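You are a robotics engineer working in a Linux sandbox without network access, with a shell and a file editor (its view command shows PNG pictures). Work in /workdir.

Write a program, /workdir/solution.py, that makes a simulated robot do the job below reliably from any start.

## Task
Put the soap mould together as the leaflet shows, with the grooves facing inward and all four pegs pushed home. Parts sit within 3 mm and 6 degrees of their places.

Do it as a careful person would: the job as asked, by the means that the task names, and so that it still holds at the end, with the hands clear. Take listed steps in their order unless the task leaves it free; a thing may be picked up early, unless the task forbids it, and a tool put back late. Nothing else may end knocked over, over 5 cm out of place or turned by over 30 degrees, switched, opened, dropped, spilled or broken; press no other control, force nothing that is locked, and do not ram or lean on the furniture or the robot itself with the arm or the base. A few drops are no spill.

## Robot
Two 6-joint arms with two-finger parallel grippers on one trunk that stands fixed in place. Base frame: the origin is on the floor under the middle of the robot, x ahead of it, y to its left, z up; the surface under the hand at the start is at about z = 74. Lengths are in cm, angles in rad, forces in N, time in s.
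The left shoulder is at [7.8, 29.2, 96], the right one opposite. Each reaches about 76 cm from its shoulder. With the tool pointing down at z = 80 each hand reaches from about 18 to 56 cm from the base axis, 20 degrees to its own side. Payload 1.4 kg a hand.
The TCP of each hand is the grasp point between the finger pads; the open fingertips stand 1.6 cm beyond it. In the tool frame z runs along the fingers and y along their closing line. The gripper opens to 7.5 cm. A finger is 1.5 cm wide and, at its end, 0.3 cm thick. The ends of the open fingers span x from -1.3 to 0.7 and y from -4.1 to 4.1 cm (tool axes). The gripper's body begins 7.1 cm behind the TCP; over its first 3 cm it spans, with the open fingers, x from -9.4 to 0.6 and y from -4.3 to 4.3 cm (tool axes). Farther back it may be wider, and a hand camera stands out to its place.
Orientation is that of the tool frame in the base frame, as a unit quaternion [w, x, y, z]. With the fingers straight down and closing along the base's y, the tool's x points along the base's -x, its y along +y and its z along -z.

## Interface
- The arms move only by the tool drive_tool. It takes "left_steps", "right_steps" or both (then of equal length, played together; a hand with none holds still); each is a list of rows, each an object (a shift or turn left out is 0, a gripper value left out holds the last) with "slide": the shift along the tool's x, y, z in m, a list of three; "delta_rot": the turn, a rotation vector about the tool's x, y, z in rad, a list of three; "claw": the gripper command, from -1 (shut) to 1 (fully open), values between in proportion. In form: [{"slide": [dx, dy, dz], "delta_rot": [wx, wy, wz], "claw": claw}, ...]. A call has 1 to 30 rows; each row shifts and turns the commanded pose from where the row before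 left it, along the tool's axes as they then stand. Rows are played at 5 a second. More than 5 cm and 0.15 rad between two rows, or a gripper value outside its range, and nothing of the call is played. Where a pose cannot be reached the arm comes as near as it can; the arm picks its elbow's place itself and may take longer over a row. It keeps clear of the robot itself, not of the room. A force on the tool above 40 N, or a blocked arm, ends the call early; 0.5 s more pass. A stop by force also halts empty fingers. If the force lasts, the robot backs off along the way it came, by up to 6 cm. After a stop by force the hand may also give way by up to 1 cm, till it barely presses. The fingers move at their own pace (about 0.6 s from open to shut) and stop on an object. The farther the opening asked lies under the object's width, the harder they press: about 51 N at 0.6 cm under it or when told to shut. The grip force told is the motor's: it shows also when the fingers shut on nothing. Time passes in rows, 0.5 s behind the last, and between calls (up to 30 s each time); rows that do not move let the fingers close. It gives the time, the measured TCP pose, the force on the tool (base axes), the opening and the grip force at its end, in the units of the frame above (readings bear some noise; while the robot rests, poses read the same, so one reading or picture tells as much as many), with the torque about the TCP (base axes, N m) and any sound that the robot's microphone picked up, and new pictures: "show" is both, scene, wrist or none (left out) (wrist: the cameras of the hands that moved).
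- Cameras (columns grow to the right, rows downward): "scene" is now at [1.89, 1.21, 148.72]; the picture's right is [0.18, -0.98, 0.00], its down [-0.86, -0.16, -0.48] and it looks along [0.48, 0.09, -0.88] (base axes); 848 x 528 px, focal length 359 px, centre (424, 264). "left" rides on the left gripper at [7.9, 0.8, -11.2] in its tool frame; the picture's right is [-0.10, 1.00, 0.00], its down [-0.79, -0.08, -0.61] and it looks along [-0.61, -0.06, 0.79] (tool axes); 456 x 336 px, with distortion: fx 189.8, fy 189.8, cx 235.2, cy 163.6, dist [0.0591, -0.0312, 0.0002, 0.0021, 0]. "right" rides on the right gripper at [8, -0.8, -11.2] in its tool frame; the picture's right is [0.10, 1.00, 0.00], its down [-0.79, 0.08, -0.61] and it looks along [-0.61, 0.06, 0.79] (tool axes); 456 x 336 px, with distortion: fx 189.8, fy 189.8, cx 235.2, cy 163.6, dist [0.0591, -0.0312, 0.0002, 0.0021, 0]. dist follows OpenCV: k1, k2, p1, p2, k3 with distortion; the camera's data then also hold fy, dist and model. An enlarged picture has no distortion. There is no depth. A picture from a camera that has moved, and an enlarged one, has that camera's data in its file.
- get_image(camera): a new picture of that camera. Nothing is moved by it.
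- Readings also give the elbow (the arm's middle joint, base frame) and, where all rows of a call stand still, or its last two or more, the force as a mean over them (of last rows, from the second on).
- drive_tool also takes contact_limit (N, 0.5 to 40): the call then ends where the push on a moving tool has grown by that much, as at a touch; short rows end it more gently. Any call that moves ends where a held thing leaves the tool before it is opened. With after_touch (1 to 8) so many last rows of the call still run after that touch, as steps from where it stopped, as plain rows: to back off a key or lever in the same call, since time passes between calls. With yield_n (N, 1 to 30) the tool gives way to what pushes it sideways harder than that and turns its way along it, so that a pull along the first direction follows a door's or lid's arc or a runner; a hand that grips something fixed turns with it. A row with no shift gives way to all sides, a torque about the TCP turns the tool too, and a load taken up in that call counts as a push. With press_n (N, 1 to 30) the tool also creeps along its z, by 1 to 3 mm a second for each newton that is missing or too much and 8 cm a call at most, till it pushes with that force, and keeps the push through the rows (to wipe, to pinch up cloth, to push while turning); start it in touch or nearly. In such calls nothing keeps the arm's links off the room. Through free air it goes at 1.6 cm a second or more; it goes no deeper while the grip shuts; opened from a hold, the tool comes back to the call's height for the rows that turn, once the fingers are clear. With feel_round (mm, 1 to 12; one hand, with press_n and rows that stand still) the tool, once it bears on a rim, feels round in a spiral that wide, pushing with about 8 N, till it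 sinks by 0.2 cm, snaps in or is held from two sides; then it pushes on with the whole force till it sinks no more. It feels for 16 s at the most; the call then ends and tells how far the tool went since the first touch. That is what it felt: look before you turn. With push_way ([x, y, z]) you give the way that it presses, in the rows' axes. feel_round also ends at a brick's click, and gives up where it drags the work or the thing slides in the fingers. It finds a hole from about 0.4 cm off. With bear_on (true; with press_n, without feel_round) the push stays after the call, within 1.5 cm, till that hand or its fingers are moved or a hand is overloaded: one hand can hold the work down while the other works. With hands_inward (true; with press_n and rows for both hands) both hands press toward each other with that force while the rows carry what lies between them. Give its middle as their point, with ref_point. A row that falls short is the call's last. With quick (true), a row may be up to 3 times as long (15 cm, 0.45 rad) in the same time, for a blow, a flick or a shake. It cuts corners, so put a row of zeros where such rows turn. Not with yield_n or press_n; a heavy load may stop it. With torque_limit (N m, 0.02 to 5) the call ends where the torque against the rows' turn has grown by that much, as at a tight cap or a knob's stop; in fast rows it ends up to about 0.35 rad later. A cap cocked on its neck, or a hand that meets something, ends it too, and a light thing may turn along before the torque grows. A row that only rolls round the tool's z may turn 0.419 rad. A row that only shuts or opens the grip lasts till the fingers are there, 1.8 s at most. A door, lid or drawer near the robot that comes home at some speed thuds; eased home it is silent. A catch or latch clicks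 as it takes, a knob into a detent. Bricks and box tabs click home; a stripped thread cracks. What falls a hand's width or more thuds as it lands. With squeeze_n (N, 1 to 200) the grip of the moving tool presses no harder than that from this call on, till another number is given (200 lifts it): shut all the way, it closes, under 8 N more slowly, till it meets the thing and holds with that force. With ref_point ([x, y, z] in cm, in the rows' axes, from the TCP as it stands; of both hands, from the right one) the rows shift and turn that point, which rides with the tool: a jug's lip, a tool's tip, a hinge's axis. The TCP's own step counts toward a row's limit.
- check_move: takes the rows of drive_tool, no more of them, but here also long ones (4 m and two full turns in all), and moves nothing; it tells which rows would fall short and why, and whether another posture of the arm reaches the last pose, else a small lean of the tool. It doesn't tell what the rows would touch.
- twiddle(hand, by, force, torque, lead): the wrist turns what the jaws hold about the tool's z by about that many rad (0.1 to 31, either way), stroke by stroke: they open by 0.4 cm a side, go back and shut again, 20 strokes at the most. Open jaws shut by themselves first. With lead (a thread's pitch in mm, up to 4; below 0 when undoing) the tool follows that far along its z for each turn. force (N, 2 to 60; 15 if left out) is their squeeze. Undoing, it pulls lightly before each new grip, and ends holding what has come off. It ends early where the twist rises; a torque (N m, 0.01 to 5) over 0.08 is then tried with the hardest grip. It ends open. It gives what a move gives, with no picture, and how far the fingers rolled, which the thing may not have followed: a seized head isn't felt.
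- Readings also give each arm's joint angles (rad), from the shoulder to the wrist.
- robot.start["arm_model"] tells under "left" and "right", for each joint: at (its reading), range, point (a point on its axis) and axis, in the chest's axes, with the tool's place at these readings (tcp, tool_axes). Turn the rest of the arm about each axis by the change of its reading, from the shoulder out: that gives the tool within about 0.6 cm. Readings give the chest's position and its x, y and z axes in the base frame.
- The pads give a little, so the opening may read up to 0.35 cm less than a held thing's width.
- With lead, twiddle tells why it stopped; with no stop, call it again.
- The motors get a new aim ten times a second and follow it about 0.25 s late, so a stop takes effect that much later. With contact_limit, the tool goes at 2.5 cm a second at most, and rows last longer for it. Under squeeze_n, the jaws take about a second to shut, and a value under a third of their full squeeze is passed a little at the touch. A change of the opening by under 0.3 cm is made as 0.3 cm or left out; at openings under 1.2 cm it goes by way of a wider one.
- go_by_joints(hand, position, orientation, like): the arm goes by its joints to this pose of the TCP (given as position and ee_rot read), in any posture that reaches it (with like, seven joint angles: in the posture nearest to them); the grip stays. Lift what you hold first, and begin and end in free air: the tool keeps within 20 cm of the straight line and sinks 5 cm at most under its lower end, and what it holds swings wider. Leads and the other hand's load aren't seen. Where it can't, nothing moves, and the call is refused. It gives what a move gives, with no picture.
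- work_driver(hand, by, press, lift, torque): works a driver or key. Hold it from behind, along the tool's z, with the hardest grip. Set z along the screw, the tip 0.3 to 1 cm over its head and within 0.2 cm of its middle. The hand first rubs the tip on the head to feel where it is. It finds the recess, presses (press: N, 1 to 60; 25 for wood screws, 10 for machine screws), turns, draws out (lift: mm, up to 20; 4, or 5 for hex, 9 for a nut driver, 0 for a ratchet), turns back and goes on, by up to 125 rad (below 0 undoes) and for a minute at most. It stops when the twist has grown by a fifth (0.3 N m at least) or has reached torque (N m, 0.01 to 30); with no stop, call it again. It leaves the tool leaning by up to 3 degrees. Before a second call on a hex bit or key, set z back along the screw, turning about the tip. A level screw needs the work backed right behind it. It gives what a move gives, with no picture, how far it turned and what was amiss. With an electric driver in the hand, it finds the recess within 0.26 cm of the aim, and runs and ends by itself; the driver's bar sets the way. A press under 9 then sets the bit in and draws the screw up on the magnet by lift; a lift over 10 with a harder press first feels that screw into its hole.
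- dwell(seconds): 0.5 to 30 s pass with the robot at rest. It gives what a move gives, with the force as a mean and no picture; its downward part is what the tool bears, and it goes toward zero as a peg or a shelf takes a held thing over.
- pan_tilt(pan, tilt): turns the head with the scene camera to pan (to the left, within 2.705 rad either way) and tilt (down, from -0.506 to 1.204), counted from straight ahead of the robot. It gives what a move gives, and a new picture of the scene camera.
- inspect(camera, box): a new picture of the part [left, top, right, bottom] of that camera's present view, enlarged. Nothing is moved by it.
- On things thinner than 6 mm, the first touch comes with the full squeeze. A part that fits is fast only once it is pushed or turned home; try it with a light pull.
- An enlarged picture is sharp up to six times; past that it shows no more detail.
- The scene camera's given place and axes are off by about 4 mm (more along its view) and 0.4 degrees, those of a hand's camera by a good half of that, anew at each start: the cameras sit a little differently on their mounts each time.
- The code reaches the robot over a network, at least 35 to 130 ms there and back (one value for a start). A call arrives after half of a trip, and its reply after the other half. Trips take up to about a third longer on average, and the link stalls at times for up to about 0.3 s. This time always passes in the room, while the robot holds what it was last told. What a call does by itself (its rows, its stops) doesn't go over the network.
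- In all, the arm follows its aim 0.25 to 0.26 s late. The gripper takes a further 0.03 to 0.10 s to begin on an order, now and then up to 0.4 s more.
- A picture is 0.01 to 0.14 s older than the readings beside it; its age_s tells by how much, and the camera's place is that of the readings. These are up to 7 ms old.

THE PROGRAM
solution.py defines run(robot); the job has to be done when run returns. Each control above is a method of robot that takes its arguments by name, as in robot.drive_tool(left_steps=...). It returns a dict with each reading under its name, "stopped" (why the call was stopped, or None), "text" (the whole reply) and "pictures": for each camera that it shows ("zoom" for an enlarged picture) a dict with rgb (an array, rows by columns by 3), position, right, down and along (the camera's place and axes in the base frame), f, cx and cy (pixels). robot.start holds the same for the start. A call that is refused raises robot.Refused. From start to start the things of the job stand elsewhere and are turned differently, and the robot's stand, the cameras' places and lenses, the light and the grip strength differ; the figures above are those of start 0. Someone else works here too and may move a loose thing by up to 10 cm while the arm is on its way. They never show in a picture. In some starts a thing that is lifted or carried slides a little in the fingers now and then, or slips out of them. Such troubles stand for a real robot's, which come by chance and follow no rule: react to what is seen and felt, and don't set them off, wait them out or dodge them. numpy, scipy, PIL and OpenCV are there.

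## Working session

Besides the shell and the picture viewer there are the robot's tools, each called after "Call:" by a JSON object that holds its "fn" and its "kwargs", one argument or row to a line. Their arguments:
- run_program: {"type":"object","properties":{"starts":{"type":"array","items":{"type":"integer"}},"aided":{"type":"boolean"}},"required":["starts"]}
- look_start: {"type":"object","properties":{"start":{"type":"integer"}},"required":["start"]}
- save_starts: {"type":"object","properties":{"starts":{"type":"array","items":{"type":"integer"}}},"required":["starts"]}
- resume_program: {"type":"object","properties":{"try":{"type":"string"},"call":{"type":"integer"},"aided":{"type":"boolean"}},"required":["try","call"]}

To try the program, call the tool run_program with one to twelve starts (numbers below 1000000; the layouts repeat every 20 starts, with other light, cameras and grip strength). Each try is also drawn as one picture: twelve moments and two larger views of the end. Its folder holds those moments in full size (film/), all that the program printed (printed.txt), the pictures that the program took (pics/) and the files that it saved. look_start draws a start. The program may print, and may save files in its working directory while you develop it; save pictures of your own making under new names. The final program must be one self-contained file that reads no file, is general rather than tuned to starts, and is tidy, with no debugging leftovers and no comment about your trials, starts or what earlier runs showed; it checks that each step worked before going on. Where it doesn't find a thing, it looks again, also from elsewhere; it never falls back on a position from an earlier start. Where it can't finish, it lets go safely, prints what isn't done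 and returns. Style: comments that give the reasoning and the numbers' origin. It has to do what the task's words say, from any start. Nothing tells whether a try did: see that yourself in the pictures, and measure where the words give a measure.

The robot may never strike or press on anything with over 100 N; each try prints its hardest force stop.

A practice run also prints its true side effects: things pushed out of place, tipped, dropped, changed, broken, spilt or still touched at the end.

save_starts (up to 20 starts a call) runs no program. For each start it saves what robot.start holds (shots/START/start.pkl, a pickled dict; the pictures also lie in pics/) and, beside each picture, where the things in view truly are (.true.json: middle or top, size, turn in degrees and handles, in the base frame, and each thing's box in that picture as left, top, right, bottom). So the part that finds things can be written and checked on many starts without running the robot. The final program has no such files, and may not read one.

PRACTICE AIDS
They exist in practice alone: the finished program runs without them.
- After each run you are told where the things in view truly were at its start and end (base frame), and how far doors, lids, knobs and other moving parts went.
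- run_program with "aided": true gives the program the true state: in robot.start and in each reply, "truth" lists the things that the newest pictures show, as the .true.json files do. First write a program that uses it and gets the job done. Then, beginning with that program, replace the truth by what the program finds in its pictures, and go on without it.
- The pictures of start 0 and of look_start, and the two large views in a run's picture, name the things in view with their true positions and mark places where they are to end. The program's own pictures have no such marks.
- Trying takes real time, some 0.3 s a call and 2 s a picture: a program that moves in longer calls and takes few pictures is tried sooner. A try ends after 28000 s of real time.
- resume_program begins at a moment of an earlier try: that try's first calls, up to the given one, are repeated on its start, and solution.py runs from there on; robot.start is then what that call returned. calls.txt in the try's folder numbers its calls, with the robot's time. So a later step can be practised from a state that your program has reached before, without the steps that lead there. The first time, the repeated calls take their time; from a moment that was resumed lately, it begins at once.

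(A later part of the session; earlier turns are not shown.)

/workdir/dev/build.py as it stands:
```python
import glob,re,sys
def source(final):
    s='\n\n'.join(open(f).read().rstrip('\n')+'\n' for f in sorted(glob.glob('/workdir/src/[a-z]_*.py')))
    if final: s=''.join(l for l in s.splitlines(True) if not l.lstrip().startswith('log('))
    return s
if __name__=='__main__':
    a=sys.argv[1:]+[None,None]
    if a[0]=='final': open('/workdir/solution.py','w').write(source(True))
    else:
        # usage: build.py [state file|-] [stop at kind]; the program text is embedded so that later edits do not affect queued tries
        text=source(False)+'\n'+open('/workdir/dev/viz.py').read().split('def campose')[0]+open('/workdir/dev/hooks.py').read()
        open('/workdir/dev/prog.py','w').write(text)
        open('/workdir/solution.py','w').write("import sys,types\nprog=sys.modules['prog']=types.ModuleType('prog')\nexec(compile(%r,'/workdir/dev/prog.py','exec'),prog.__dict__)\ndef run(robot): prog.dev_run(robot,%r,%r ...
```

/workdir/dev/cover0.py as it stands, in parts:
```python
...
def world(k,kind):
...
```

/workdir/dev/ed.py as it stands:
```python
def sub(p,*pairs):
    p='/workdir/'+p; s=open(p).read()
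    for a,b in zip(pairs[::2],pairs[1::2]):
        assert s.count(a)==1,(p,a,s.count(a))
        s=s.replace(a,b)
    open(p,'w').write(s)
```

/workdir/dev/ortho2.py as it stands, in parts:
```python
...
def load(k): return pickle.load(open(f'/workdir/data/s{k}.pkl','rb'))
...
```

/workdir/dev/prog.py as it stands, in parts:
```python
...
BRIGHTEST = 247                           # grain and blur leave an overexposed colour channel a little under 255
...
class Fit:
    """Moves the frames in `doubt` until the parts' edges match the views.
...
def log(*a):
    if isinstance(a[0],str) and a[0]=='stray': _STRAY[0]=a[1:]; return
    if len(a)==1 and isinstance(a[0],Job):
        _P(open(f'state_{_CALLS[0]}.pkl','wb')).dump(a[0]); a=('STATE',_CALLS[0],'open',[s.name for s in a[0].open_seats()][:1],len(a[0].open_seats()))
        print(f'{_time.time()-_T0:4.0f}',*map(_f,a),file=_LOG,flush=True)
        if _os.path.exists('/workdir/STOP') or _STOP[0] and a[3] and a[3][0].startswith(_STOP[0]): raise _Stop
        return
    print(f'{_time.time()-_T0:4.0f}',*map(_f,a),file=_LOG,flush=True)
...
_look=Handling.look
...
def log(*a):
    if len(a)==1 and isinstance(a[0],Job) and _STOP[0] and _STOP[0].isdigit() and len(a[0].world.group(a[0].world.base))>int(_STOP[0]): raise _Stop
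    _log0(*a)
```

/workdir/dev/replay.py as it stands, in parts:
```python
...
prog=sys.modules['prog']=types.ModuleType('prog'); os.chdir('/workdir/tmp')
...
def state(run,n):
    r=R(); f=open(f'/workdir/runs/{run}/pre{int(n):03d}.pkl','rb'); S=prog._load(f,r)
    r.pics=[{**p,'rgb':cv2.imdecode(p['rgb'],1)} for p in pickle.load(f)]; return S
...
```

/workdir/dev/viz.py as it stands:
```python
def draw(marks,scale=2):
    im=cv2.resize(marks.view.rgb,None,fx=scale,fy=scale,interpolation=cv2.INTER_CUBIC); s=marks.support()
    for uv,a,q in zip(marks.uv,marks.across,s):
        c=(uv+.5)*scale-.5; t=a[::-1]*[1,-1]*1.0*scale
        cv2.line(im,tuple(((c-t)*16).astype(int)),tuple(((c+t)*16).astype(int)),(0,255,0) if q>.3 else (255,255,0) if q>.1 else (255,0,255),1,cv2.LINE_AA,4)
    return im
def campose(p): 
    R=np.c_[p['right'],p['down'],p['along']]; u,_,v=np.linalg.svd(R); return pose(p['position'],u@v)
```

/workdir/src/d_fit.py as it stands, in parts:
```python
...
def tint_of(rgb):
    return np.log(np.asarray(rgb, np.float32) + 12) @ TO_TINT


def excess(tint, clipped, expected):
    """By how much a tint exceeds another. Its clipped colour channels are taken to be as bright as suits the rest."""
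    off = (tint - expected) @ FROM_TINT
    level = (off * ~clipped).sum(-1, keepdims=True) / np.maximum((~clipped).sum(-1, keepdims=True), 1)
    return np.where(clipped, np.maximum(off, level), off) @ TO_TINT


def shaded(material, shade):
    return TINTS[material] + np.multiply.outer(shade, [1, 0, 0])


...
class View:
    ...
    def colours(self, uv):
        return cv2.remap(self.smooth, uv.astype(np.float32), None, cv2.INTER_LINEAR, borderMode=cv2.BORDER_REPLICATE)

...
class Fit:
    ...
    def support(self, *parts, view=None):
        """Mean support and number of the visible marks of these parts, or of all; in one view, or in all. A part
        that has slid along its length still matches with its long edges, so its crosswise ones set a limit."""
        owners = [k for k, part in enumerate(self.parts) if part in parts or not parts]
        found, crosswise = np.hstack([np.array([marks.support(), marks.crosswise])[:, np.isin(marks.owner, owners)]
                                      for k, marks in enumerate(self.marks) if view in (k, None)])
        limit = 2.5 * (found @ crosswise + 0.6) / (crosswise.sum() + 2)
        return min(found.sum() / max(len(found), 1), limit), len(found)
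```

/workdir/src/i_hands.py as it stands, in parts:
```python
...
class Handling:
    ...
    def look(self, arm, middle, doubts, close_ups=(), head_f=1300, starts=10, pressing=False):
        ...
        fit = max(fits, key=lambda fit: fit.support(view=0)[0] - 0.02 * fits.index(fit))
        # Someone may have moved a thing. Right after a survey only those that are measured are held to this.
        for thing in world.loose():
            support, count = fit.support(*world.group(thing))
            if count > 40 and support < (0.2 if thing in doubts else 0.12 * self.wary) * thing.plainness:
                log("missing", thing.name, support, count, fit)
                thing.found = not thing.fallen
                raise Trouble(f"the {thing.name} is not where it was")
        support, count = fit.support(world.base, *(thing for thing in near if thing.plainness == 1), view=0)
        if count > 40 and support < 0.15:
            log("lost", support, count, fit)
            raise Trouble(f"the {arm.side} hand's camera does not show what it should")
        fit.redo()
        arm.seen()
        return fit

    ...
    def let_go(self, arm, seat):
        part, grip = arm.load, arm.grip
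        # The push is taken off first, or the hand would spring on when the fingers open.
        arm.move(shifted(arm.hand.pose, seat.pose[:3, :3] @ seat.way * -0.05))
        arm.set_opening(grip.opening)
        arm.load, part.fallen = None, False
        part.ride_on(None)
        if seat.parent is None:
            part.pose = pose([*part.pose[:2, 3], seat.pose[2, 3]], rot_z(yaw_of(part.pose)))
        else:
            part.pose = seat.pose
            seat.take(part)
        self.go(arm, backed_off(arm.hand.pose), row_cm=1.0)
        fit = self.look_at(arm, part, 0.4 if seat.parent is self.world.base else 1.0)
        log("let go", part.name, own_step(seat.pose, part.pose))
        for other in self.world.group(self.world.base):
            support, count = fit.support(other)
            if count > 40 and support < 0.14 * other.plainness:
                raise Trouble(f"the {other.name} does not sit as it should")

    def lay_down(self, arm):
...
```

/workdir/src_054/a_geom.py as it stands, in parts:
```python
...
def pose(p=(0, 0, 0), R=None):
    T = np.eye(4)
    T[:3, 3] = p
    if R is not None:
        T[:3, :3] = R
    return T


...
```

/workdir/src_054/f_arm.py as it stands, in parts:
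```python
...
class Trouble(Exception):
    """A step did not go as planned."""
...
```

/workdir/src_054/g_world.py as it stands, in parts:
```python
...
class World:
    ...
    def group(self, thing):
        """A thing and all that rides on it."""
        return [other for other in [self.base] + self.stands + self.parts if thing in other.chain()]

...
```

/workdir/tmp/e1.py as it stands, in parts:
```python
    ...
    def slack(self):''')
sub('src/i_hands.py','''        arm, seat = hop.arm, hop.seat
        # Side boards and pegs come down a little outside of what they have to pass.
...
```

View /workdir/tmp/v.png

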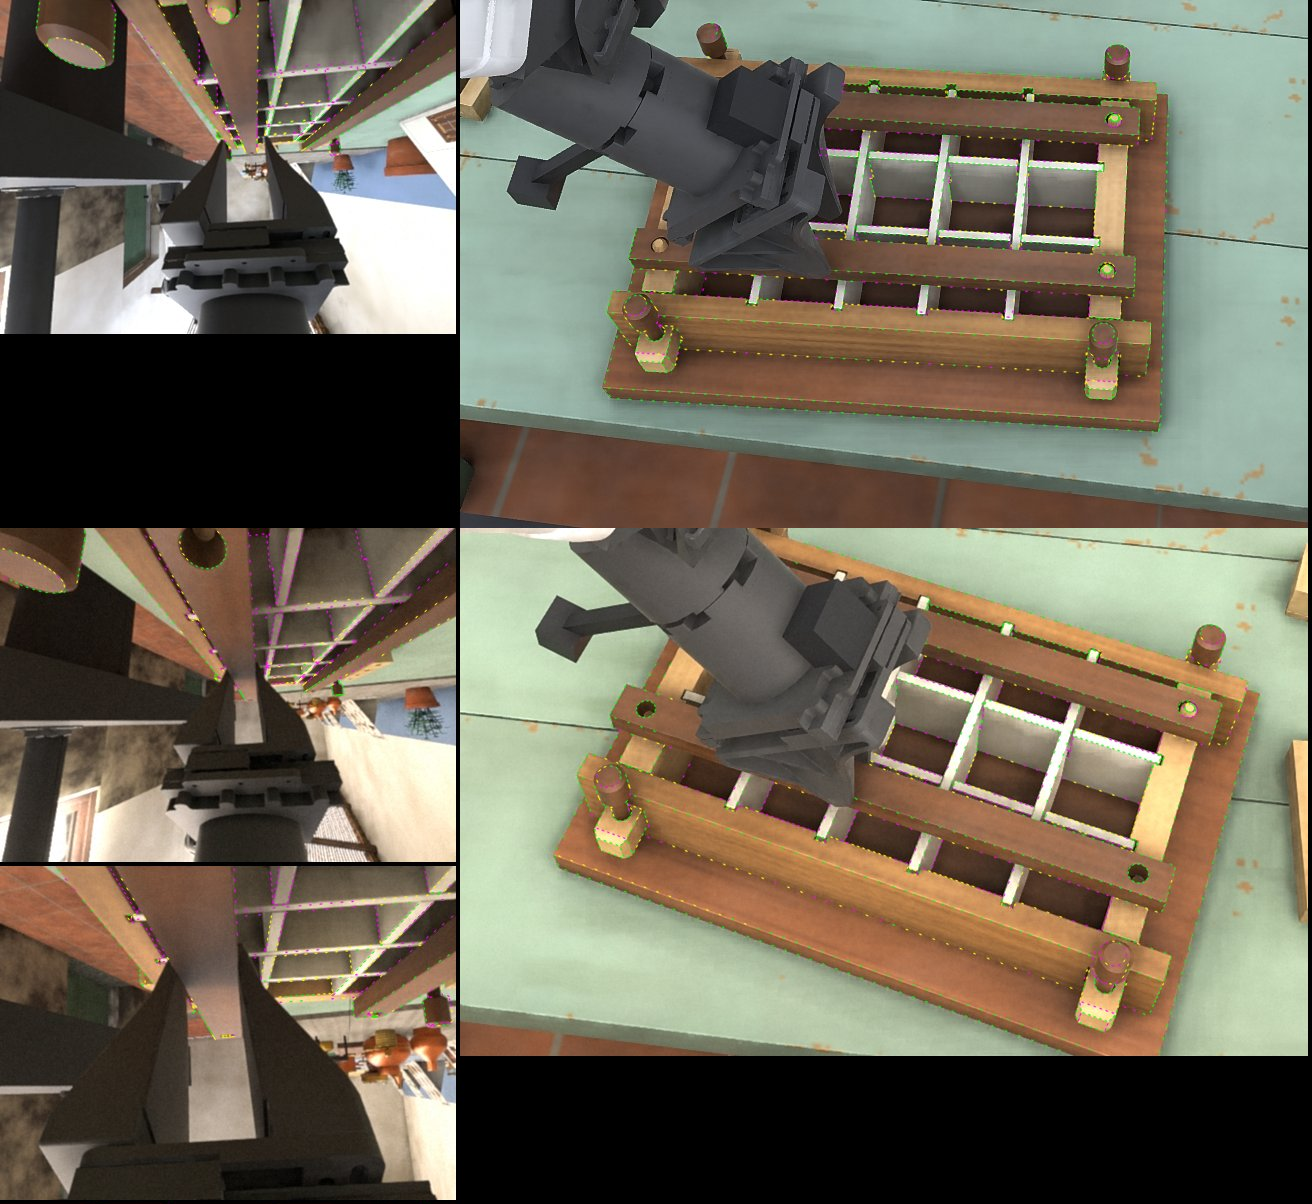

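```bash
cd /workdir; sed -n 1,92p src/d_fit.py; cat src/e_survey.py
```

```text
# ---------------------------------------------------------------------------
# Measuring poses: the edges of the models are laid over pictures and the
# frames in doubt are moved until they match.
# ---------------------------------------------------------------------------

# Each material's colour on a level face relative to the table top, as (brightness, red over green,
# yellow over blue) in log units, and the spread of these. Measured in pictures from all three cameras.
TINTS = np.array([
    [0.00, 0.00, 0.00],     # unknown
    [-0.25, 0.02, 0.02],    # table, which is shaded next to the parts
    [-0.34, 0.49, 0.45],    # base
    [0.05, 0.32, 0.37],     # end boards
    [-0.32, 0.40, 0.47],    # side boards
    [-0.52, 0.38, 0.32],    # pegs and battens
    [0.32, 0.15, 0.05],     # dividers
    [-0.30, 0.27, 0.31],    # racks
    [-0.60, 0.15, 0.00],    # grippers
    [-0.90, 0.33, 0.35],    # holes
])
TINT_SPREAD = np.array([
    [9.0, 9.0, 9.0], [0.5, 0.07, 0.09], [0.3, 0.09, 0.13], [0.3, 0.09, 0.13], [0.35, 0.09, 0.14],
    [0.3, 0.10, 0.13], [0.35, 0.07, 0.09], [0.4, 0.09, 0.13], [0.45, 0.07, 0.1], [0.7, 0.3, 0.3]])
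WALL_SHADE, RECESS_SHADE = -0.48, -0.38   # the light comes from above
TO_TINT = np.float32([[1 / 3, 1 / 3, 1 / 3], [1, -1, 0], [0.5, 0.5, -1]]).T
FROM_TINT = np.linalg.inv(TO_TINT)
BRIGHTEST = 247                           # grain and blur leave an overexposed colour channel a little under 255
TABLE_Z = 74.0


def tint_of(rgb):
    return np.log(np.asarray(rgb, np.float32) + 12) @ TO_TINT


def excess(tint, clipped, expected):
    """By how much a tint exceeds another. Its clipped colour channels are taken to be as bright as suits the rest."""
    off = (tint - expected) @ FROM_TINT
    level = (off * ~clipped).sum(-1, keepdims=True) / np.maximum((~clipped).sum(-1, keepdims=True), 1)
    return np.where(clipped, np.maximum(off, level), off) @ TO_TINT


def shaded(material, shade):
    return TINTS[material] + np.multiply.outer(shade, [1, 0, 0])


def unlikeness(tint, clipped, material, shade=0.0):
    """The squared distance of a tint from that of a material, counted in the spreads of that material."""
    return ((excess(tint, clipped, shaded(material, shade)) / TINT_SPREAD[material]) ** 2).sum(-1)


class View:
    """A picture without distortion and the frame of the camera that took it. `table` is the tint of the table top,
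    and `bare` tells at which points of its plane that is to be expected."""

    def __init__(self, picture, camera, table, bare):
        self.camera, self.table, self.bare, self.rgb = camera, table, bare, picture["rgb"]
        self.f = picture["f"]
        self.centre = np.array([picture["cx"], picture["cy"]]) - 0.5
        self.size = np.array(self.rgb.shape[1::-1])
        self.smooth = cv2.GaussianBlur(self.rgb.astype(np.float32), (0, 0), 0.6)

    def pixels(self, points):
        """Pixels and depths of points in the room."""
        local = apply(inv(self.camera.pose), points)
        return local[..., :2] / np.maximum(local[..., 2:], 1e-3) * self.f + self.centre, local[..., 2]

    def rays(self, uv):
        return unit(np.c_[(uv - self.centre) / self.f, np.ones(len(uv))]) @ self.camera.pose[:3, :3].T

    def shows(self, uv, border=3):
        return ((uv > border) & (uv < self.size - 1 - border)).all(-1)

    def colours(self, uv):
        return cv2.remap(self.smooth, uv.astype(np.float32), None, cv2.INTER_LINEAR, borderMode=cv2.BORDER_REPLICATE)

    def measure_table(self):
        """Bring the table's brightness up to date, if enough of it shows. Its hue is taken only once for each
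        camera, or it could creep from look to look toward that of the walls."""
        first = self.table is None
        if first:
            # The foot of each camera's picture shows the robot's own dark grey, which serves as a grey card.
            width, height = self.size
            card = self.rgb[height * 4 // 5:, width * 2 // 5:width * 3 // 5]
            self.table = np.median(tint_of(card), axis=(0, 1)) + [0.8, -0.13, 0.06]
        rgb = cv2.blur(self.rgb, (3, 3))[::4, ::4].reshape(-1, 3)
        off = excess(tint_of(rgb), rgb > BRIGHTEST, self.table)
        like = off[(abs(off) < [0.8, 0.05, 0.13]).all(1)]
        if len(like) > 0.04 * len(off):
            self.table = self.table + np.median(like[like[:, 0] >= np.percentile(like[:, 0], 30)], axis=0) * [1, first, first]


def look_along(eye, rays, things):
    """What the rays from eye meet: distance, material and how much it lies in the shade."""
# ---------------------------------------------------------------------------
# Searching the table in the pictures of the head camera.
# ---------------------------------------------------------------------------

def fullest_strip(xy, width):
    """Which points lie in the straight strip of that width that holds most of them."""
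    best = np.zeros(len(xy), bool)
    for yaw in np.arange(0, 180, 3) * DEG:
        across = xy @ [np.cos(yaw), np.sin(yaw)]
        ordered = np.sort(across)
        low = ordered[(np.searchsorted(ordered, ordered + width) - np.arange(len(xy))).argmax()]
        best = max(best, (low <= across) & (across < low + width), key=np.sum)
    return best


class Patch:
    """Some of the stray cells of a map. `place` lies in their middle, with x along their `length`."""

    def __init__(self, eye, points, reach, stray, own):
        cells = points[own]
        axes = np.linalg.eigh(np.cov(cells[:, :2].T))[1]
        low, high = np.percentile(cells[:, :2] @ axes, [1, 99], axis=0)
        self.place = pose([*axes @ (low + high) / 2, cells[0, 2]], rot_z(np.arctan2(axes[1, 1], axes[0, 1])))
        self.length = high[1] - low[1]
        near = np.linalg.norm(points - self.place[:3, 3], axis=1) < 5 + 1.5 * self.length
        self.eye, self.rays, self.reach = eye, unit(points[near] - eye), reach[near]
        self.own, self.stray = own[near], stray[near]

    def share(self, shape, T):
        """How well the patch and what would show of a shape cover each other (0 to 1)."""
        shows = shape.cast(apply(inv(T), self.eye), self.rays @ T[:3, :3])[0] < self.reach + 0.3
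        return (shows & self.stray).sum() / (shows | self.own).sum()

    def aligned(self, shape, T):
        """T slid along the patch, turned and slid across it to where the shape covers it best; an end may be hidden."""
        spare = abs(np.ptp(shape.bounds, axis=0).max() - self.length) / 2 + 1
        for axis, most in (0, spare), (5, 9 * DEG), (1, 0.75), (0, spare / 4):
            moves = (stepped(np.eye(6)[axis] * amount) for amount in np.linspace(-most, most, 7))
            T = max((self.place @ move @ inv(self.place) @ T for move in moves), key=functools.partial(self.share, shape))
        return T


class TableMap:
    """The head camera's pictures, redrawn as if seen from straight above."""

    PX = 4                                  # pixels per cm
    LOW, HIGH = np.array([12.0, -64.0]), np.array([92.0, 94.0])
    LYING = 1.5                             # about the height of a part that lies on the table

    def __init__(self, views, earlier=None):
        self.views, self.earlier, self.layers, self.places = views, earlier, {}, {}
        self.xy = np.stack(np.meshgrid(*[np.arange(a, b, 1 / self.PX) for a, b in zip(self.LOW, self.HIGH)],
                                       indexing="ij"), -1)

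    def points(self, height):
        return np.dstack([self.xy, np.full(self.xy.shape[:2], TABLE_Z + height)])

    def tints(self, height):
        """Tints relative to the table top, and which colour channels are clipped. Faces at this height above the
        table show in their true places."""
        if height not in self.layers:
            points = self.points(height)
            layer, clipped, inmost = np.zeros(points.shape, np.float32), np.zeros(points.shape, bool), 0 * points[..., 0]
            for view in self.views:
                uv = view.pixels(points)[0].astype(np.float32)
                border = np.minimum(uv, view.size - 1 - uv).min(-1)
                use = border > inmost
                seen = cv2.remap(cv2.GaussianBlur(view.rgb, (0, 0), 1.0), uv, None, cv2.INTER_LINEAR)
                layer[use], clipped[use], inmost[use] = tint_of(seen[use]) - view.table, seen[use] > BRIGHTEST, border[use]
            self.layers[height] = layer, clipped
        return self.layers[height]

    def record(self, bodies):
        """The tints seen, and the distance, material and shade of what the known bodies would show there."""
        points, eye = self.points(self.LYING), self.views[0].camera.pose[:3, 3]
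        reach, material, _, shade = look_along(eye, unit(points.reshape(-1, 3) - eye), bodies)
        return self.tints(self.LYING)[0], *(a.reshape(points.shape[:2]) for a in (reach, material, shade))

    def patches(self, shape, bodies, allowed):
        """The largest patches of a shape's material that neither the known bodies nor the table account for."""
        points, material = self.points(self.LYING), shape.material
        seen, reach, known, shade = self.record(bodies)
        off = [unlikeness(*self.tints(self.LYING), *look) for look in ((known, shade), (material, 0), (material, WALL_SHADE))]
        unlike = np.minimum(off[1], off[2])
        stray = unlike < np.minimum(off[0] - 0.5, 5)
        if self.earlier is not None:
            # Where nothing known has come or gone since an earlier record, a change tells more than a colour.
            seen_then, reach_then, _, _ = self.earlier
            nearest = np.clip(seen, cv2.erode(seen_then, None), cv2.dilate(seen_then, None))
            changed = np.linalg.norm((seen - nearest) * [1, 3, 2], axis=-1) > 0.15
            stray = np.where(np.isclose(reach, reach_then, atol=0.5), changed & (unlike < np.minimum(off[0] + 2, 8)), stray)
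        # A part does not show against its own kind; such cells are bridged, as are grooves and slots across a patch.
        # Slivers along the edges of known things go.
        telling = (known != material) & allowed(points)
        stray = cv2.morphologyEx((stray & telling).astype(np.uint8), cv2.MORPH_OPEN, np.ones((3, 3)))
        bridged = cv2.dilate(stray, np.ones((5, 5))) | cv2.dilate(stray, np.ones((13, 13))) & ~telling
        labels = cv2.connectedComponents(bridged)[1] * stray
        log("stray", stray, labels)
        # Shadows and other parts may adjoin, so a patch is cut to the part's width, as seen at up to 45 degrees.
        width = 0.5 + 1.4 * np.hypot(*np.sort(np.ptp(shape.bounds, axis=0))[:2])
        points, reach, stray, labels = (cells[telling] for cells in (points, reach, stray > 0, labels))
        patches = []
        while len(patches) < 3 and np.bincount(labels)[1:].max(initial=0) > 8:
            own = labels == 1 + np.bincount(labels)[1:].argmax()
            own[own.copy()] = fullest_strip(points[own, :2], width)
            labels[own] = 0
            patches.append(Patch(self.views[0].camera.pose[:3, 3], points, reach, stray, own))
        return patches

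    def rectangles(self, *face):
        """The likeliest places of a level face of some length, width, height and material, best first."""
        if face not in self.places:
            self.places[face] = self._rectangles(*face)
        return self.places[face]

    def _rectangles(self, length, width, height, material):
        tints, clipped = self.tints(height)
        layer = np.dstack([tints * [1, 3, 2], np.exp(-0.25 * unlikeness(tints, clipped, material))]).astype(np.float32)
        long, wide = length * self.PX, width * self.PX
        middle = np.array(layer.shape[1::-1]) / 2

        def edges(image, dx, dy):
            square = cv2.transform(cv2.Sobel(image, cv2.CV_32F, dx, dy, scale=0.25) ** 2, np.float32([[1, 1, 1, 0]]))
            return square / (square + 0.2**2)

        def moved(image, dx, dy):
            return cv2.warpAffine(image, np.float32([[1, 0, dx], [0, 1, dy]]), image.shape[::-1])

        found = []
        for yaw in np.arange(0, 180, 2) * DEG:
            # Turned so that the face's length runs along the rows, its sides and ends are sums over boxes.
            R = np.array([[np.sin(yaw), np.cos(yaw)], [np.cos(yaw), -np.sin(yaw)]])
            size = (2 * abs(R) @ middle).astype(int)
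            turned = cv2.warpAffine(layer, np.c_[R, size / 2 - R @ middle], tuple(size))
            ends, sides = edges(turned, 1, 0), edges(turned, 0, 1)
            sides = np.maximum(cv2.blur(sides - 0.5 * ends, (int(long) | 1, 1)), 0)
            ends = cv2.blur(ends, (3, int(wide) | 1))
            score = cv2.blur(turned[..., 3], (int(long) | 1, max(int(wide) - 2, 0) | 1))
            score *= np.sqrt((moved(sides, 0, wide / 2) + 0.05) * (moved(sides, 0, -wide / 2) + 0.05))
            score *= 0.5 + moved(ends, long / 2, 0) + moved(ends, -long / 2, 0)
            peaks = np.argwhere((score == cv2.dilate(score, np.ones((5, 9)))) & (score > 0.05))
            places = ((peaks[:, ::-1] - size / 2) @ R + middle)[:, ::-1] / self.PX + self.LOW
            found += [(s, *p, yaw) for s, p in zip(score[tuple(peaks.T)], places)]
        kept = []
        for _, x, y, yaw in sorted(found, reverse=True):
            place = pose([x, y, TABLE_Z], rot_z(yaw))
            gaps = [abs(apply(inv(other), place[:3, 3])) for other in kept]
            if not any(gap[0] < 2.5 and gap[1] < 0.8 for gap in gaps):
                kept.append(place)
            if len(kept) == 12:
                break
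        return kept
```

```bash
cd /workdir/dev; cat > q.py <<'EOF'
import sys
from replay import *
import random,glob,pickle
prog.log=lambda *a:None
out=[]
L=sorted(glob.glob('/workdir/runs/054*/pre*.pkl')); random.Random(1).shuffle(L)
for f in L[int(sys.argv[1]):500:2]:
    run,n=f.split('/')[-2],int(f[-7:-4])
    h,arm,middle,doubts,a,k=state(run,n)
    try: fit=prog._look(h,arm,middle,doubts,*a,**k)
    except Trouble: continue
    m=fit.marks[0]; d=np.linalg.norm(m.points-m.view.camera.pose[:3,3],axis=1)
    if not len(d): continue
    for s,mat,sh in zip((-2,2),m.material,m.shade):
        c=m.view.colours((m.uv+s*m.across)[None])[0]; e=excess(tint_of(c)-m.view.table,c>BRIGHTEST,shaded(mat,sh))
        out.append(np.c_[mat,d,sh,e,np.full(len(d),len(h.world.group(h.world.base)))])
np.save(f'/workdir/tmp/sh{sys.argv[1]}.npy',np.vstack(out))
EOF
export OMP_NUM_THREADS=1 OPENBLAS_NUM_THREADS=1; (python q.py 0 & python q.py 1; wait); python - <<'EOF'
import numpy as np
np.set_printoptions(precision=2,suppress=True)
A=np.vstack([np.load(f'/workdir/tmp/sh{k}.npy') for k in (0,1)])
for m,name in zip(range(2,8),'red pale brown dark white rack'.split()):
    print(name,*[f'<{hi}: {np.percentile(A[s,3],[10,50,90])}' for lo,hi in((0,13),(13,17),(17,23),(23,99)) if (s:=(A[:,0]==m)&(A[:,1]>lo)&(A[:,1]<hi)).sum()>100])
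for lo,hi in((0,13),(13,17),(17,23),(23,99)):
    s=(A[:,0]==6)&(A[:,1]>lo)&(A[:,1]<hi)&(A[:,6]>=15); print(hi,s.sum(),np.percentile(A[s,3:6],[10,50,90],axis=0).T.ravel())
EOF
```

```text
red <13: [-0.91 -0.46 -0.04] <17: [-0.99 -0.51 -0.03] <23: [-1.06 -0.43  0.  ] <99: [-0.88 -0.26  0.07]
pale <13: [-0.38 -0.06  0.2 ] <17: [-0.5  -0.13  0.1 ] <23: [-0.54 -0.15  0.08] <99: [-0.6  -0.17  0.08]
brown <13: [-0.28  0.01  0.32] <17: [-0.39 -0.02  0.25] <23: [-0.46 -0.04  0.24] <99: [-0.4   0.01  0.29]
dark <13: [-0.25 -0.05  0.21] <17: [-0.79 -0.14  0.17] <23: [-0.23 -0.03  0.21] <99: [-0.22 -0.    0.27]
white <13: [-0.55 -0.05  0.23] <17: [-0.63 -0.12  0.1 ] <23: [-0.61 -0.13  0.11] <99: [-0.58 -0.12  0.13]
rack <13: [-0.36 -0.02  0.37] <17: [-0.27  0.15  0.44] <23: [-0.29  0.14  0.41] <99: [-0.17  0.25  0.48]
13 3049 [-0.95 -0.35  0.04 -0.01  0.02  0.1  -0.03  0.02  0.12]
17 5631 [-0.91 -0.26  0.06 -0.01  0.01  0.07 -0.03  0.01  0.11]
23 5883 [-0.98 -0.31  0.06 -0.01  0.02  0.08 -0.04  0.02  0.11]
99 2609 [-0.99 -0.27  0.06 -0.    0.02  0.08 -0.04  0.02  0.11]
```

```bash
cd /workdir/dev; cat > e.py <<'EOF'
from ed import sub
sub('src/i_hands.py', '''        support, count = fit.support(world.base, *(thing for thing in near if thing.plainness == 1), view=0)
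        if count > 40 and support < 0.15:
''','''        # The hand's own shadow may dull its view; then a load that the head sees plainly has to vouch for the fit.
        support, count = fit.support(arm.load, view=len(views) - 1)
        vouched = count > 40 and support > 0.3
        support, count = fit.support(world.base, *(thing for thing in near if thing.plainness == 1), view=0)
        if count > 40 and support < 0.15 and not vouched:
''','''            support, count = fit.support(other)
            if count > 40 and support < 0.14 * other.plainness:
                raise Trouble(f"the {other.name} does not sit as it should")
''','''            support, count = fit.support(other)
            if count > 40 and max(support, fit.support(other, view=1)[0] / 2) < 0.14 * other.plainness:
                raise Trouble(f"the {other.name} may have left its place")
''')
EOF
python e.py; python replay.py 054_start102 198 204 | grep -v "board\|base"; cat > q.py <<'EOF'
import sys
from replay import *
import glob,re
prog.log=lambda *a:None
C=[]
for f in sorted(glob.glob('/workdir/runs/054*/log.txt')):
    L=open(f).read().splitlines()
    C+=[(f.split('/')[-2],int(a.split('look')[1].split()[0])) for a,b in zip(L,L[1:]) if 'let go' in b and 'look' in a]
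for run,n in C[int(sys.argv[1])::2]:
    h,arm,middle,doubts,a,k=state(run,n)
    try: fit=prog._look(h,arm,middle,doubts,*a,**k)
    except Trouble as e: print(run,n,e); continue
    for o in h.world.group(h.world.base):
        s,c=fit.support(o); hs=fit.support(o,view=1)
        if c>40 and s<0.17*o.plainness: print(run,n,o.name,f'{s:.2f}',c,f'{hs[0]:.2f}',hs[1])
EOF
export OMP_NUM_THREADS=1 OPENBLAS_NUM_THREADS=1; (python q.py 0 & python q.py 1; wait)
```

```text
grasp [ 0.02 -0.01  0.03 | 0.1  0.0  0.1] [  0.27 311.  ]
2.7s
grasp [-0.02  0.00  0.01 |-0.0  0.1  0.1] [  0.23 305.  ]
2.9s
054_start100 239 short divider 1 0.07 41 0.32 7
054_start102 205 short divider 1 0.08 47 0.13 10
054_start106 72 the side board 2 is not where it was
```

```bash
cd /workdir/dev; cat > e.py <<'EOF'
from ed import sub
sub('src/d_fit.py', '''        """Mean support and number of the visible marks of these parts, or of all; in one view, or in all. A part
        that has slid along its length still matches with its long edges, so its crosswise ones set a limit."""
''','''        """Mean support and number of the visible marks of these parts, or of all; in one view, or in all. A part
        that has slid still matches with the edges that run that way, so the crosswise edges set a limit, as do the rest."""
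''','''        limit = 2.5 * (found @ crosswise + 0.6) / (crosswise.sum() + 2)
        return min(found.sum() / max(len(found), 1), limit), len(found)
''','''        limits = [2.5 * (found @ some + 0.6) / (some.sum() + 2) for some in (crosswise, 1 - crosswise)]
        return min(found.sum() / max(len(found), 1), *limits), len(found)
''')
EOF
python e.py; cd ..; python - <<'EOF'
import numpy as np,collections
R=[l.split() for f in '01' for l in open(f'tmp/cw{f}.txt')]
for r in R:
    m,n,c,k=map(float,r[4:8]); lim=2.5*(m*n-c*k+0.6)/(n-k+2)
    if lim<m and lim<0.35: print(*r,round(lim,2))
EOF
cd dev; export OMP_NUM_THREADS=1 OPENBLAS_NUM_THREADS=1; (python q.py 0 & python q.py 1; wait); (timeout 550 python fall2.py '043*' > ../tmp/f43.txt 2>&1 & timeout 550 python fall2.py '034*' > ../tmp/f34.txt 2>&1; wait); cut -c1-130 ../tmp/f43.txt ../tmp/f34.txt
```

```text
054_start100 73 peg_1 load 0.30 108 0.40 71 0.66 32 0.29
054_start100 239 short divider 1 0.07 41 0.32 7
054_start102 205 short divider 1 0.08 47 0.13 10
054_start106 72 the side board 2 is not where it was
Still running in the background as job /tmp/bash_jobs.1000/6db1cabfea8c (pid 13628).
```

```bash
cd /workdir; cut -c1-130 tmp/f43.txt tmp/f34.txt
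```

```text
4000 87 end board 1 found 0.61  [46.4 -2.4 76.1] tilt 70 err 0.4  17s
4000 242 side board 1 found 0.59  [42.  36.8 80.5] tilt 99 err 0.7  16s
4000 368 side board 2 found 0.52  [45.1 25.1 81.3] tilt 84 err 0.4  83s
4012 104 end board 1 found 0.64  [ 50.  -19.8  77.6] tilt 0 err 0.5  5s
4012 189 side board 1 found 0.54  [53.7 30.4 80.2] tilt 87 err 0.6  19s
4012 323 side board 2 found 0.59  [42.3 21.3 81.4] tilt 89 err 0.4  101s
4014 109 end board 1 found 0.58  [43.2 -7.3 74.9] tilt 90 err 1.1  15s
4014 230 end board 2 found 0.54  [ 61.2 -16.6  77.6] tilt 0 err 1.1  5s
4014 356 side board 1 found 0.47  [47.1 46.2 76.5] tilt 0 err 1.0  3s
4014 419 side board 2 found 0.67  [43.7 45.5 74.8] tilt 90 err 1.1  15s
4016 34 end board 1 found 0.50  [38.2 -2.4 75.8] tilt 76 err 0.5  15s
4016 66 end board 1 NOT   0.21  [38.2 -2.4 75.7] tilt 76 err 9.1 ([42.8, 5.4, 76.9], -93.0, 89) 134s
4016 291 side board 1 found 0.60  [44.4 50.9 74.7] tilt 90 err 0.5  17s
4016 416 side board 2 found 0.57  [36.  41.6 75.7] tilt 116 err 0.5  18s
4018 76 end board 1 found 0.60  [ 37.6 -12.3  76.4] tilt 84 err 0.5  16s
4018 181 end board 2 found 0.71  [ 75.5 -34.7  74.9] tilt 90 err 0.6  14s
4018 321 side board 2 found 0.67  [47.1 54.3 76.5] tilt 0 err 0.4  3s
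4018 432 side board 1 found 0.57  [43.5 29.8 75.7] tilt 66 err 0.4  14s
4012 102 end board 1 found 0.64  [ 50.2 -19.7  77.6] tilt 0 err 0.4  5s
4012 181 side board 1 found 0.58  [52.8 32.7 74.8] tilt 90 err 0.5  18s
4012 329 side board 2 found 0.36  [44.3 19.  82.5] tilt 68 err 0.5  104s
4013 55 end board 1 found 0.38  [34.4 -4.  74.9] tilt 90 err 1.1  26s
4013 165 end board 2 found 0.60  [51.8  0.8 77.6] tilt 0 err 0.9  5s
4013 245 side board 1 found 0.57  [46.3 47.5 74.8] tilt 91 err 1.2  19s
4013 377 side board 2 found 0.55  [41.9 30.8 81.6] tilt 89 err 1.0  97s
4014 114 end board 1 found 0.47  [38.9 -0.8 75.6] tilt 79 err 1.1  14s
4014 248 end board 2 found 0.66  [ 61.1 -25.2  74.9] tilt 90 err 1.1  19s
4014 382 side board 1 found 0.58  [49.2 48.  74.8] tilt 91 err 1.1  19s
4014 412 side board 1 found 0.57  [51.2 48.1 74.8] tilt 90 err 1.1  19s
4014 439 side board 1 found 0.56  [49.9 40.1 76. ] tilt 90 err 0.9  36s
4015 79 end board 2 found 0.41  [42.7  5.8 76.2] tilt 72 err 0.4  32s
4015 202 side board 1 found 0.50  [43.7 49.3 75.7] tilt 64 err 0.4  18s
```

```bash
cd /workdir/dev; export OMP_NUM_THREADS=1 OPENBLAS_NUM_THREADS=1; cat > q.py <<'EOF'
import sys,runpy
import replay
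from replay import *
def support(self,*parts,view=None):
    owners = [k for k, part in enumerate(self.parts) if part in parts or not parts]
    found = np.concatenate([marks.support()[np.isin(marks.owner, owners)] for k, marks in enumerate(self.marks) if view in (k, None)])
    return (found.mean() if len(found) else 0.0), len(found)
Fit.support=support
sys.argv=['fall2.py','043_start4016','66','-v']; runpy.run_path('/workdir/dev/fall2.py',run_name='__main__')
EOF
(python q.py > ../tmp/a.txt 2>&1 & python fall2.py 043_start4016 66 -v > ../tmp/b.txt; wait); cut -c1-170 ../tmp/a.txt ../tmp/b.txt
```

```text
  18 fallen 0 5/0.21/0.54/77.0/99 0/0.28/0.00/75.6/95 -0/0.06/0.00/76.4/67 -0/0.06/0.00/77.6/34
  27 fallen 0 -0/0.05/0.00/75.2/86 -0/0.06/0.00/75.0/90 -0/0.06/0.00/76.4/64 -0/0.05/0.00/76.3/65
  38 fallen -20 -0/0.08/0.00/80.1/36 -0/0.06/0.00/80.1/37 -0/0.05/0.00/79.1/62 -0/0.07/0.00/79.1/66
  44 fallen -20 -6/0.06/0.75/80.1/35 -8/0.04/0.69/78.6/94 -8/0.07/0.71/78.6/122 -8/0.04/0.64/78.6/66
  58 fallen 20 2/0.19/0.50/78.4/96 -1/0.13/0.53/78.0/119 -3/0.07/0.56/78.6/117 -5/0.07/0.55/79.2/68
  67 fallen 20 -0/0.04/0.00/78.8/63 -0/0.07/0.00/78.4/85 -0/0.07/0.00/78.8/90 -0/0.07/0.00/78.5/125
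  67 in seat? end board at (-13, 0) 0.05 266
  67 in seat? end board at (13, 0) 0.02 711
  67 search end board 1 0.21 True [38.08 1.08 74.83] 2.70 75.72
  81 fallen 0 5/0.21/0.54/77.0/99 0/0.28/0.00/75.6/95 -0/0.06/0.00/76.4/67 -0/0.06/0.00/77.6/34
  90 fallen 0 -0/0.05/0.00/75.2/86 -0/0.06/0.00/75.0/90 -0/0.06/0.00/76.4/64 -0/0.05/0.00/76.3/65
 101 fallen -20 -0/0.08/0.00/80.1/36 -0/0.06/0.00/80.1/37 -0/0.05/0.00/79.1/62 -0/0.07/0.00/79.1/66
 107 fallen -20 -6/0.06/0.75/80.1/35 -8/0.04/0.69/78.6/94 -8/0.07/0.71/78.6/122 -8/0.04/0.64/78.6/66
 121 fallen 20 2/0.19/0.50/78.4/96 -1/0.13/0.53/78.0/119 -3/0.07/0.56/78.6/117 -5/0.07/0.55/79.2/68
 129 fallen 20 -0/0.04/0.00/78.8/63 -0/0.07/0.00/78.4/85 -0/0.07/0.00/78.8/90 -0/0.07/0.00/78.5/125
 129 in seat? end board at (-13, 0) 0.05 266
 129 in seat? end board at (13, 0) 0.02 711
 129 search end board 2 0.21 True [40.49 9.16 85.47] 19.00 14.32
4016 66 end board 1 NOT    [38.2 -2.4 75.7] tilt 76 err 9.1 ([42.8, 5.4, 76.9], -93.0, 89) 128s
  18 fallen 0 5/0.21/0.54/77.0/99 0/0.28/0.00/75.6/95 -0/0.06/0.00/76.4/67 -0/0.06/0.00/77.6/34
  27 fallen 0 -0/0.05/0.00/75.2/86 -0/0.06/0.00/75.0/90 -0/0.06/0.00/76.4/64 -0/0.05/0.00/76.3/65
  38 fallen -20 -0/0.08/0.00/80.1/36 -0/0.06/0.00/80.1/37 -0/0.05/0.00/79.1/62 -0/0.07/0.00/79.1/66
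  44 fallen -20 -6/0.06/0.75/80.1/35 -8/0.04/0.69/78.6/94 -8/0.07/0.71/78.6/122 -8/0.04/0.64/78.6/66
  58 fallen 20 2/0.19/0.50/78.4/96 -1/0.13/0.53/78.0/119 -3/0.07/0.56/78.6/117 -5/0.07/0.55/79.2/68
  67 fallen 20 -0/0.04/0.00/78.8/63 -0/0.07/0.00/78.4/85 -0/0.07/0.00/78.8/90 -0/0.07/0.00/78.5/125
  67 in seat? end board at (-13, 0) 0.05 266
  68 in seat? end board at (13, 0) 0.02 711
  68 search end board 1 0.21 True [38.08 1.08 74.83] 2.70 75.72
  81 fallen 0 5/0.21/0.54/77.0/99 0/0.28/0.00/75.6/95 -0/0.06/0.00/76.4/67 -0/0.06/0.00/77.6/34
  90 fallen 0 -0/0.05/0.00/75.2/86 -0/0.06/0.00/75.0/90 -0/0.06/0.00/76.4/64 -0/0.05/0.00/76.3/65
 102 fallen -20 -0/0.08/0.00/80.1/36 -0/0.06/0.00/80.1/37 -0/0.05/0.00/79.1/62 -0/0.07/0.00/79.1/66
 109 fallen -20 -6/0.06/0.75/80.1/35 -8/0.04/0.69/78.6/94 -8/0.07/0.71/78.6/122 -8/0.04/0.64/78.6/66
 122 fallen 20 2/0.19/0.50/78.4/96 -1/0.13/0.53/78.0/119 -3/0.07/0.56/78.6/117 -5/0.07/0.55/79.2/68
 130 fallen 20 -0/0.04/0.00/78.8/63 -0/0.07/0.00/78.4/85 -0/0.07/0.00/78.8/90 -0/0.07/0.00/78.5/125
 130 in seat? end board at (-13, 0) 0.05 266
 131 in seat? end board at (13, 0) 0.02 711
 131 search end board 2 0.21 True [40.49 9.16 85.47] 19.00 14.32
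4016 66 end board 1 NOT    [38.2 -2.4 75.7] tilt 76 err 9.1 ([42.8, 5.4, 76.9], -93.0, 89) 130s
```

```bash
cd /workdir; python dev/build.py - ; df -h /workdir | tail -1
```

```text
/dev/vda        252G   22G   60G  28% /
```

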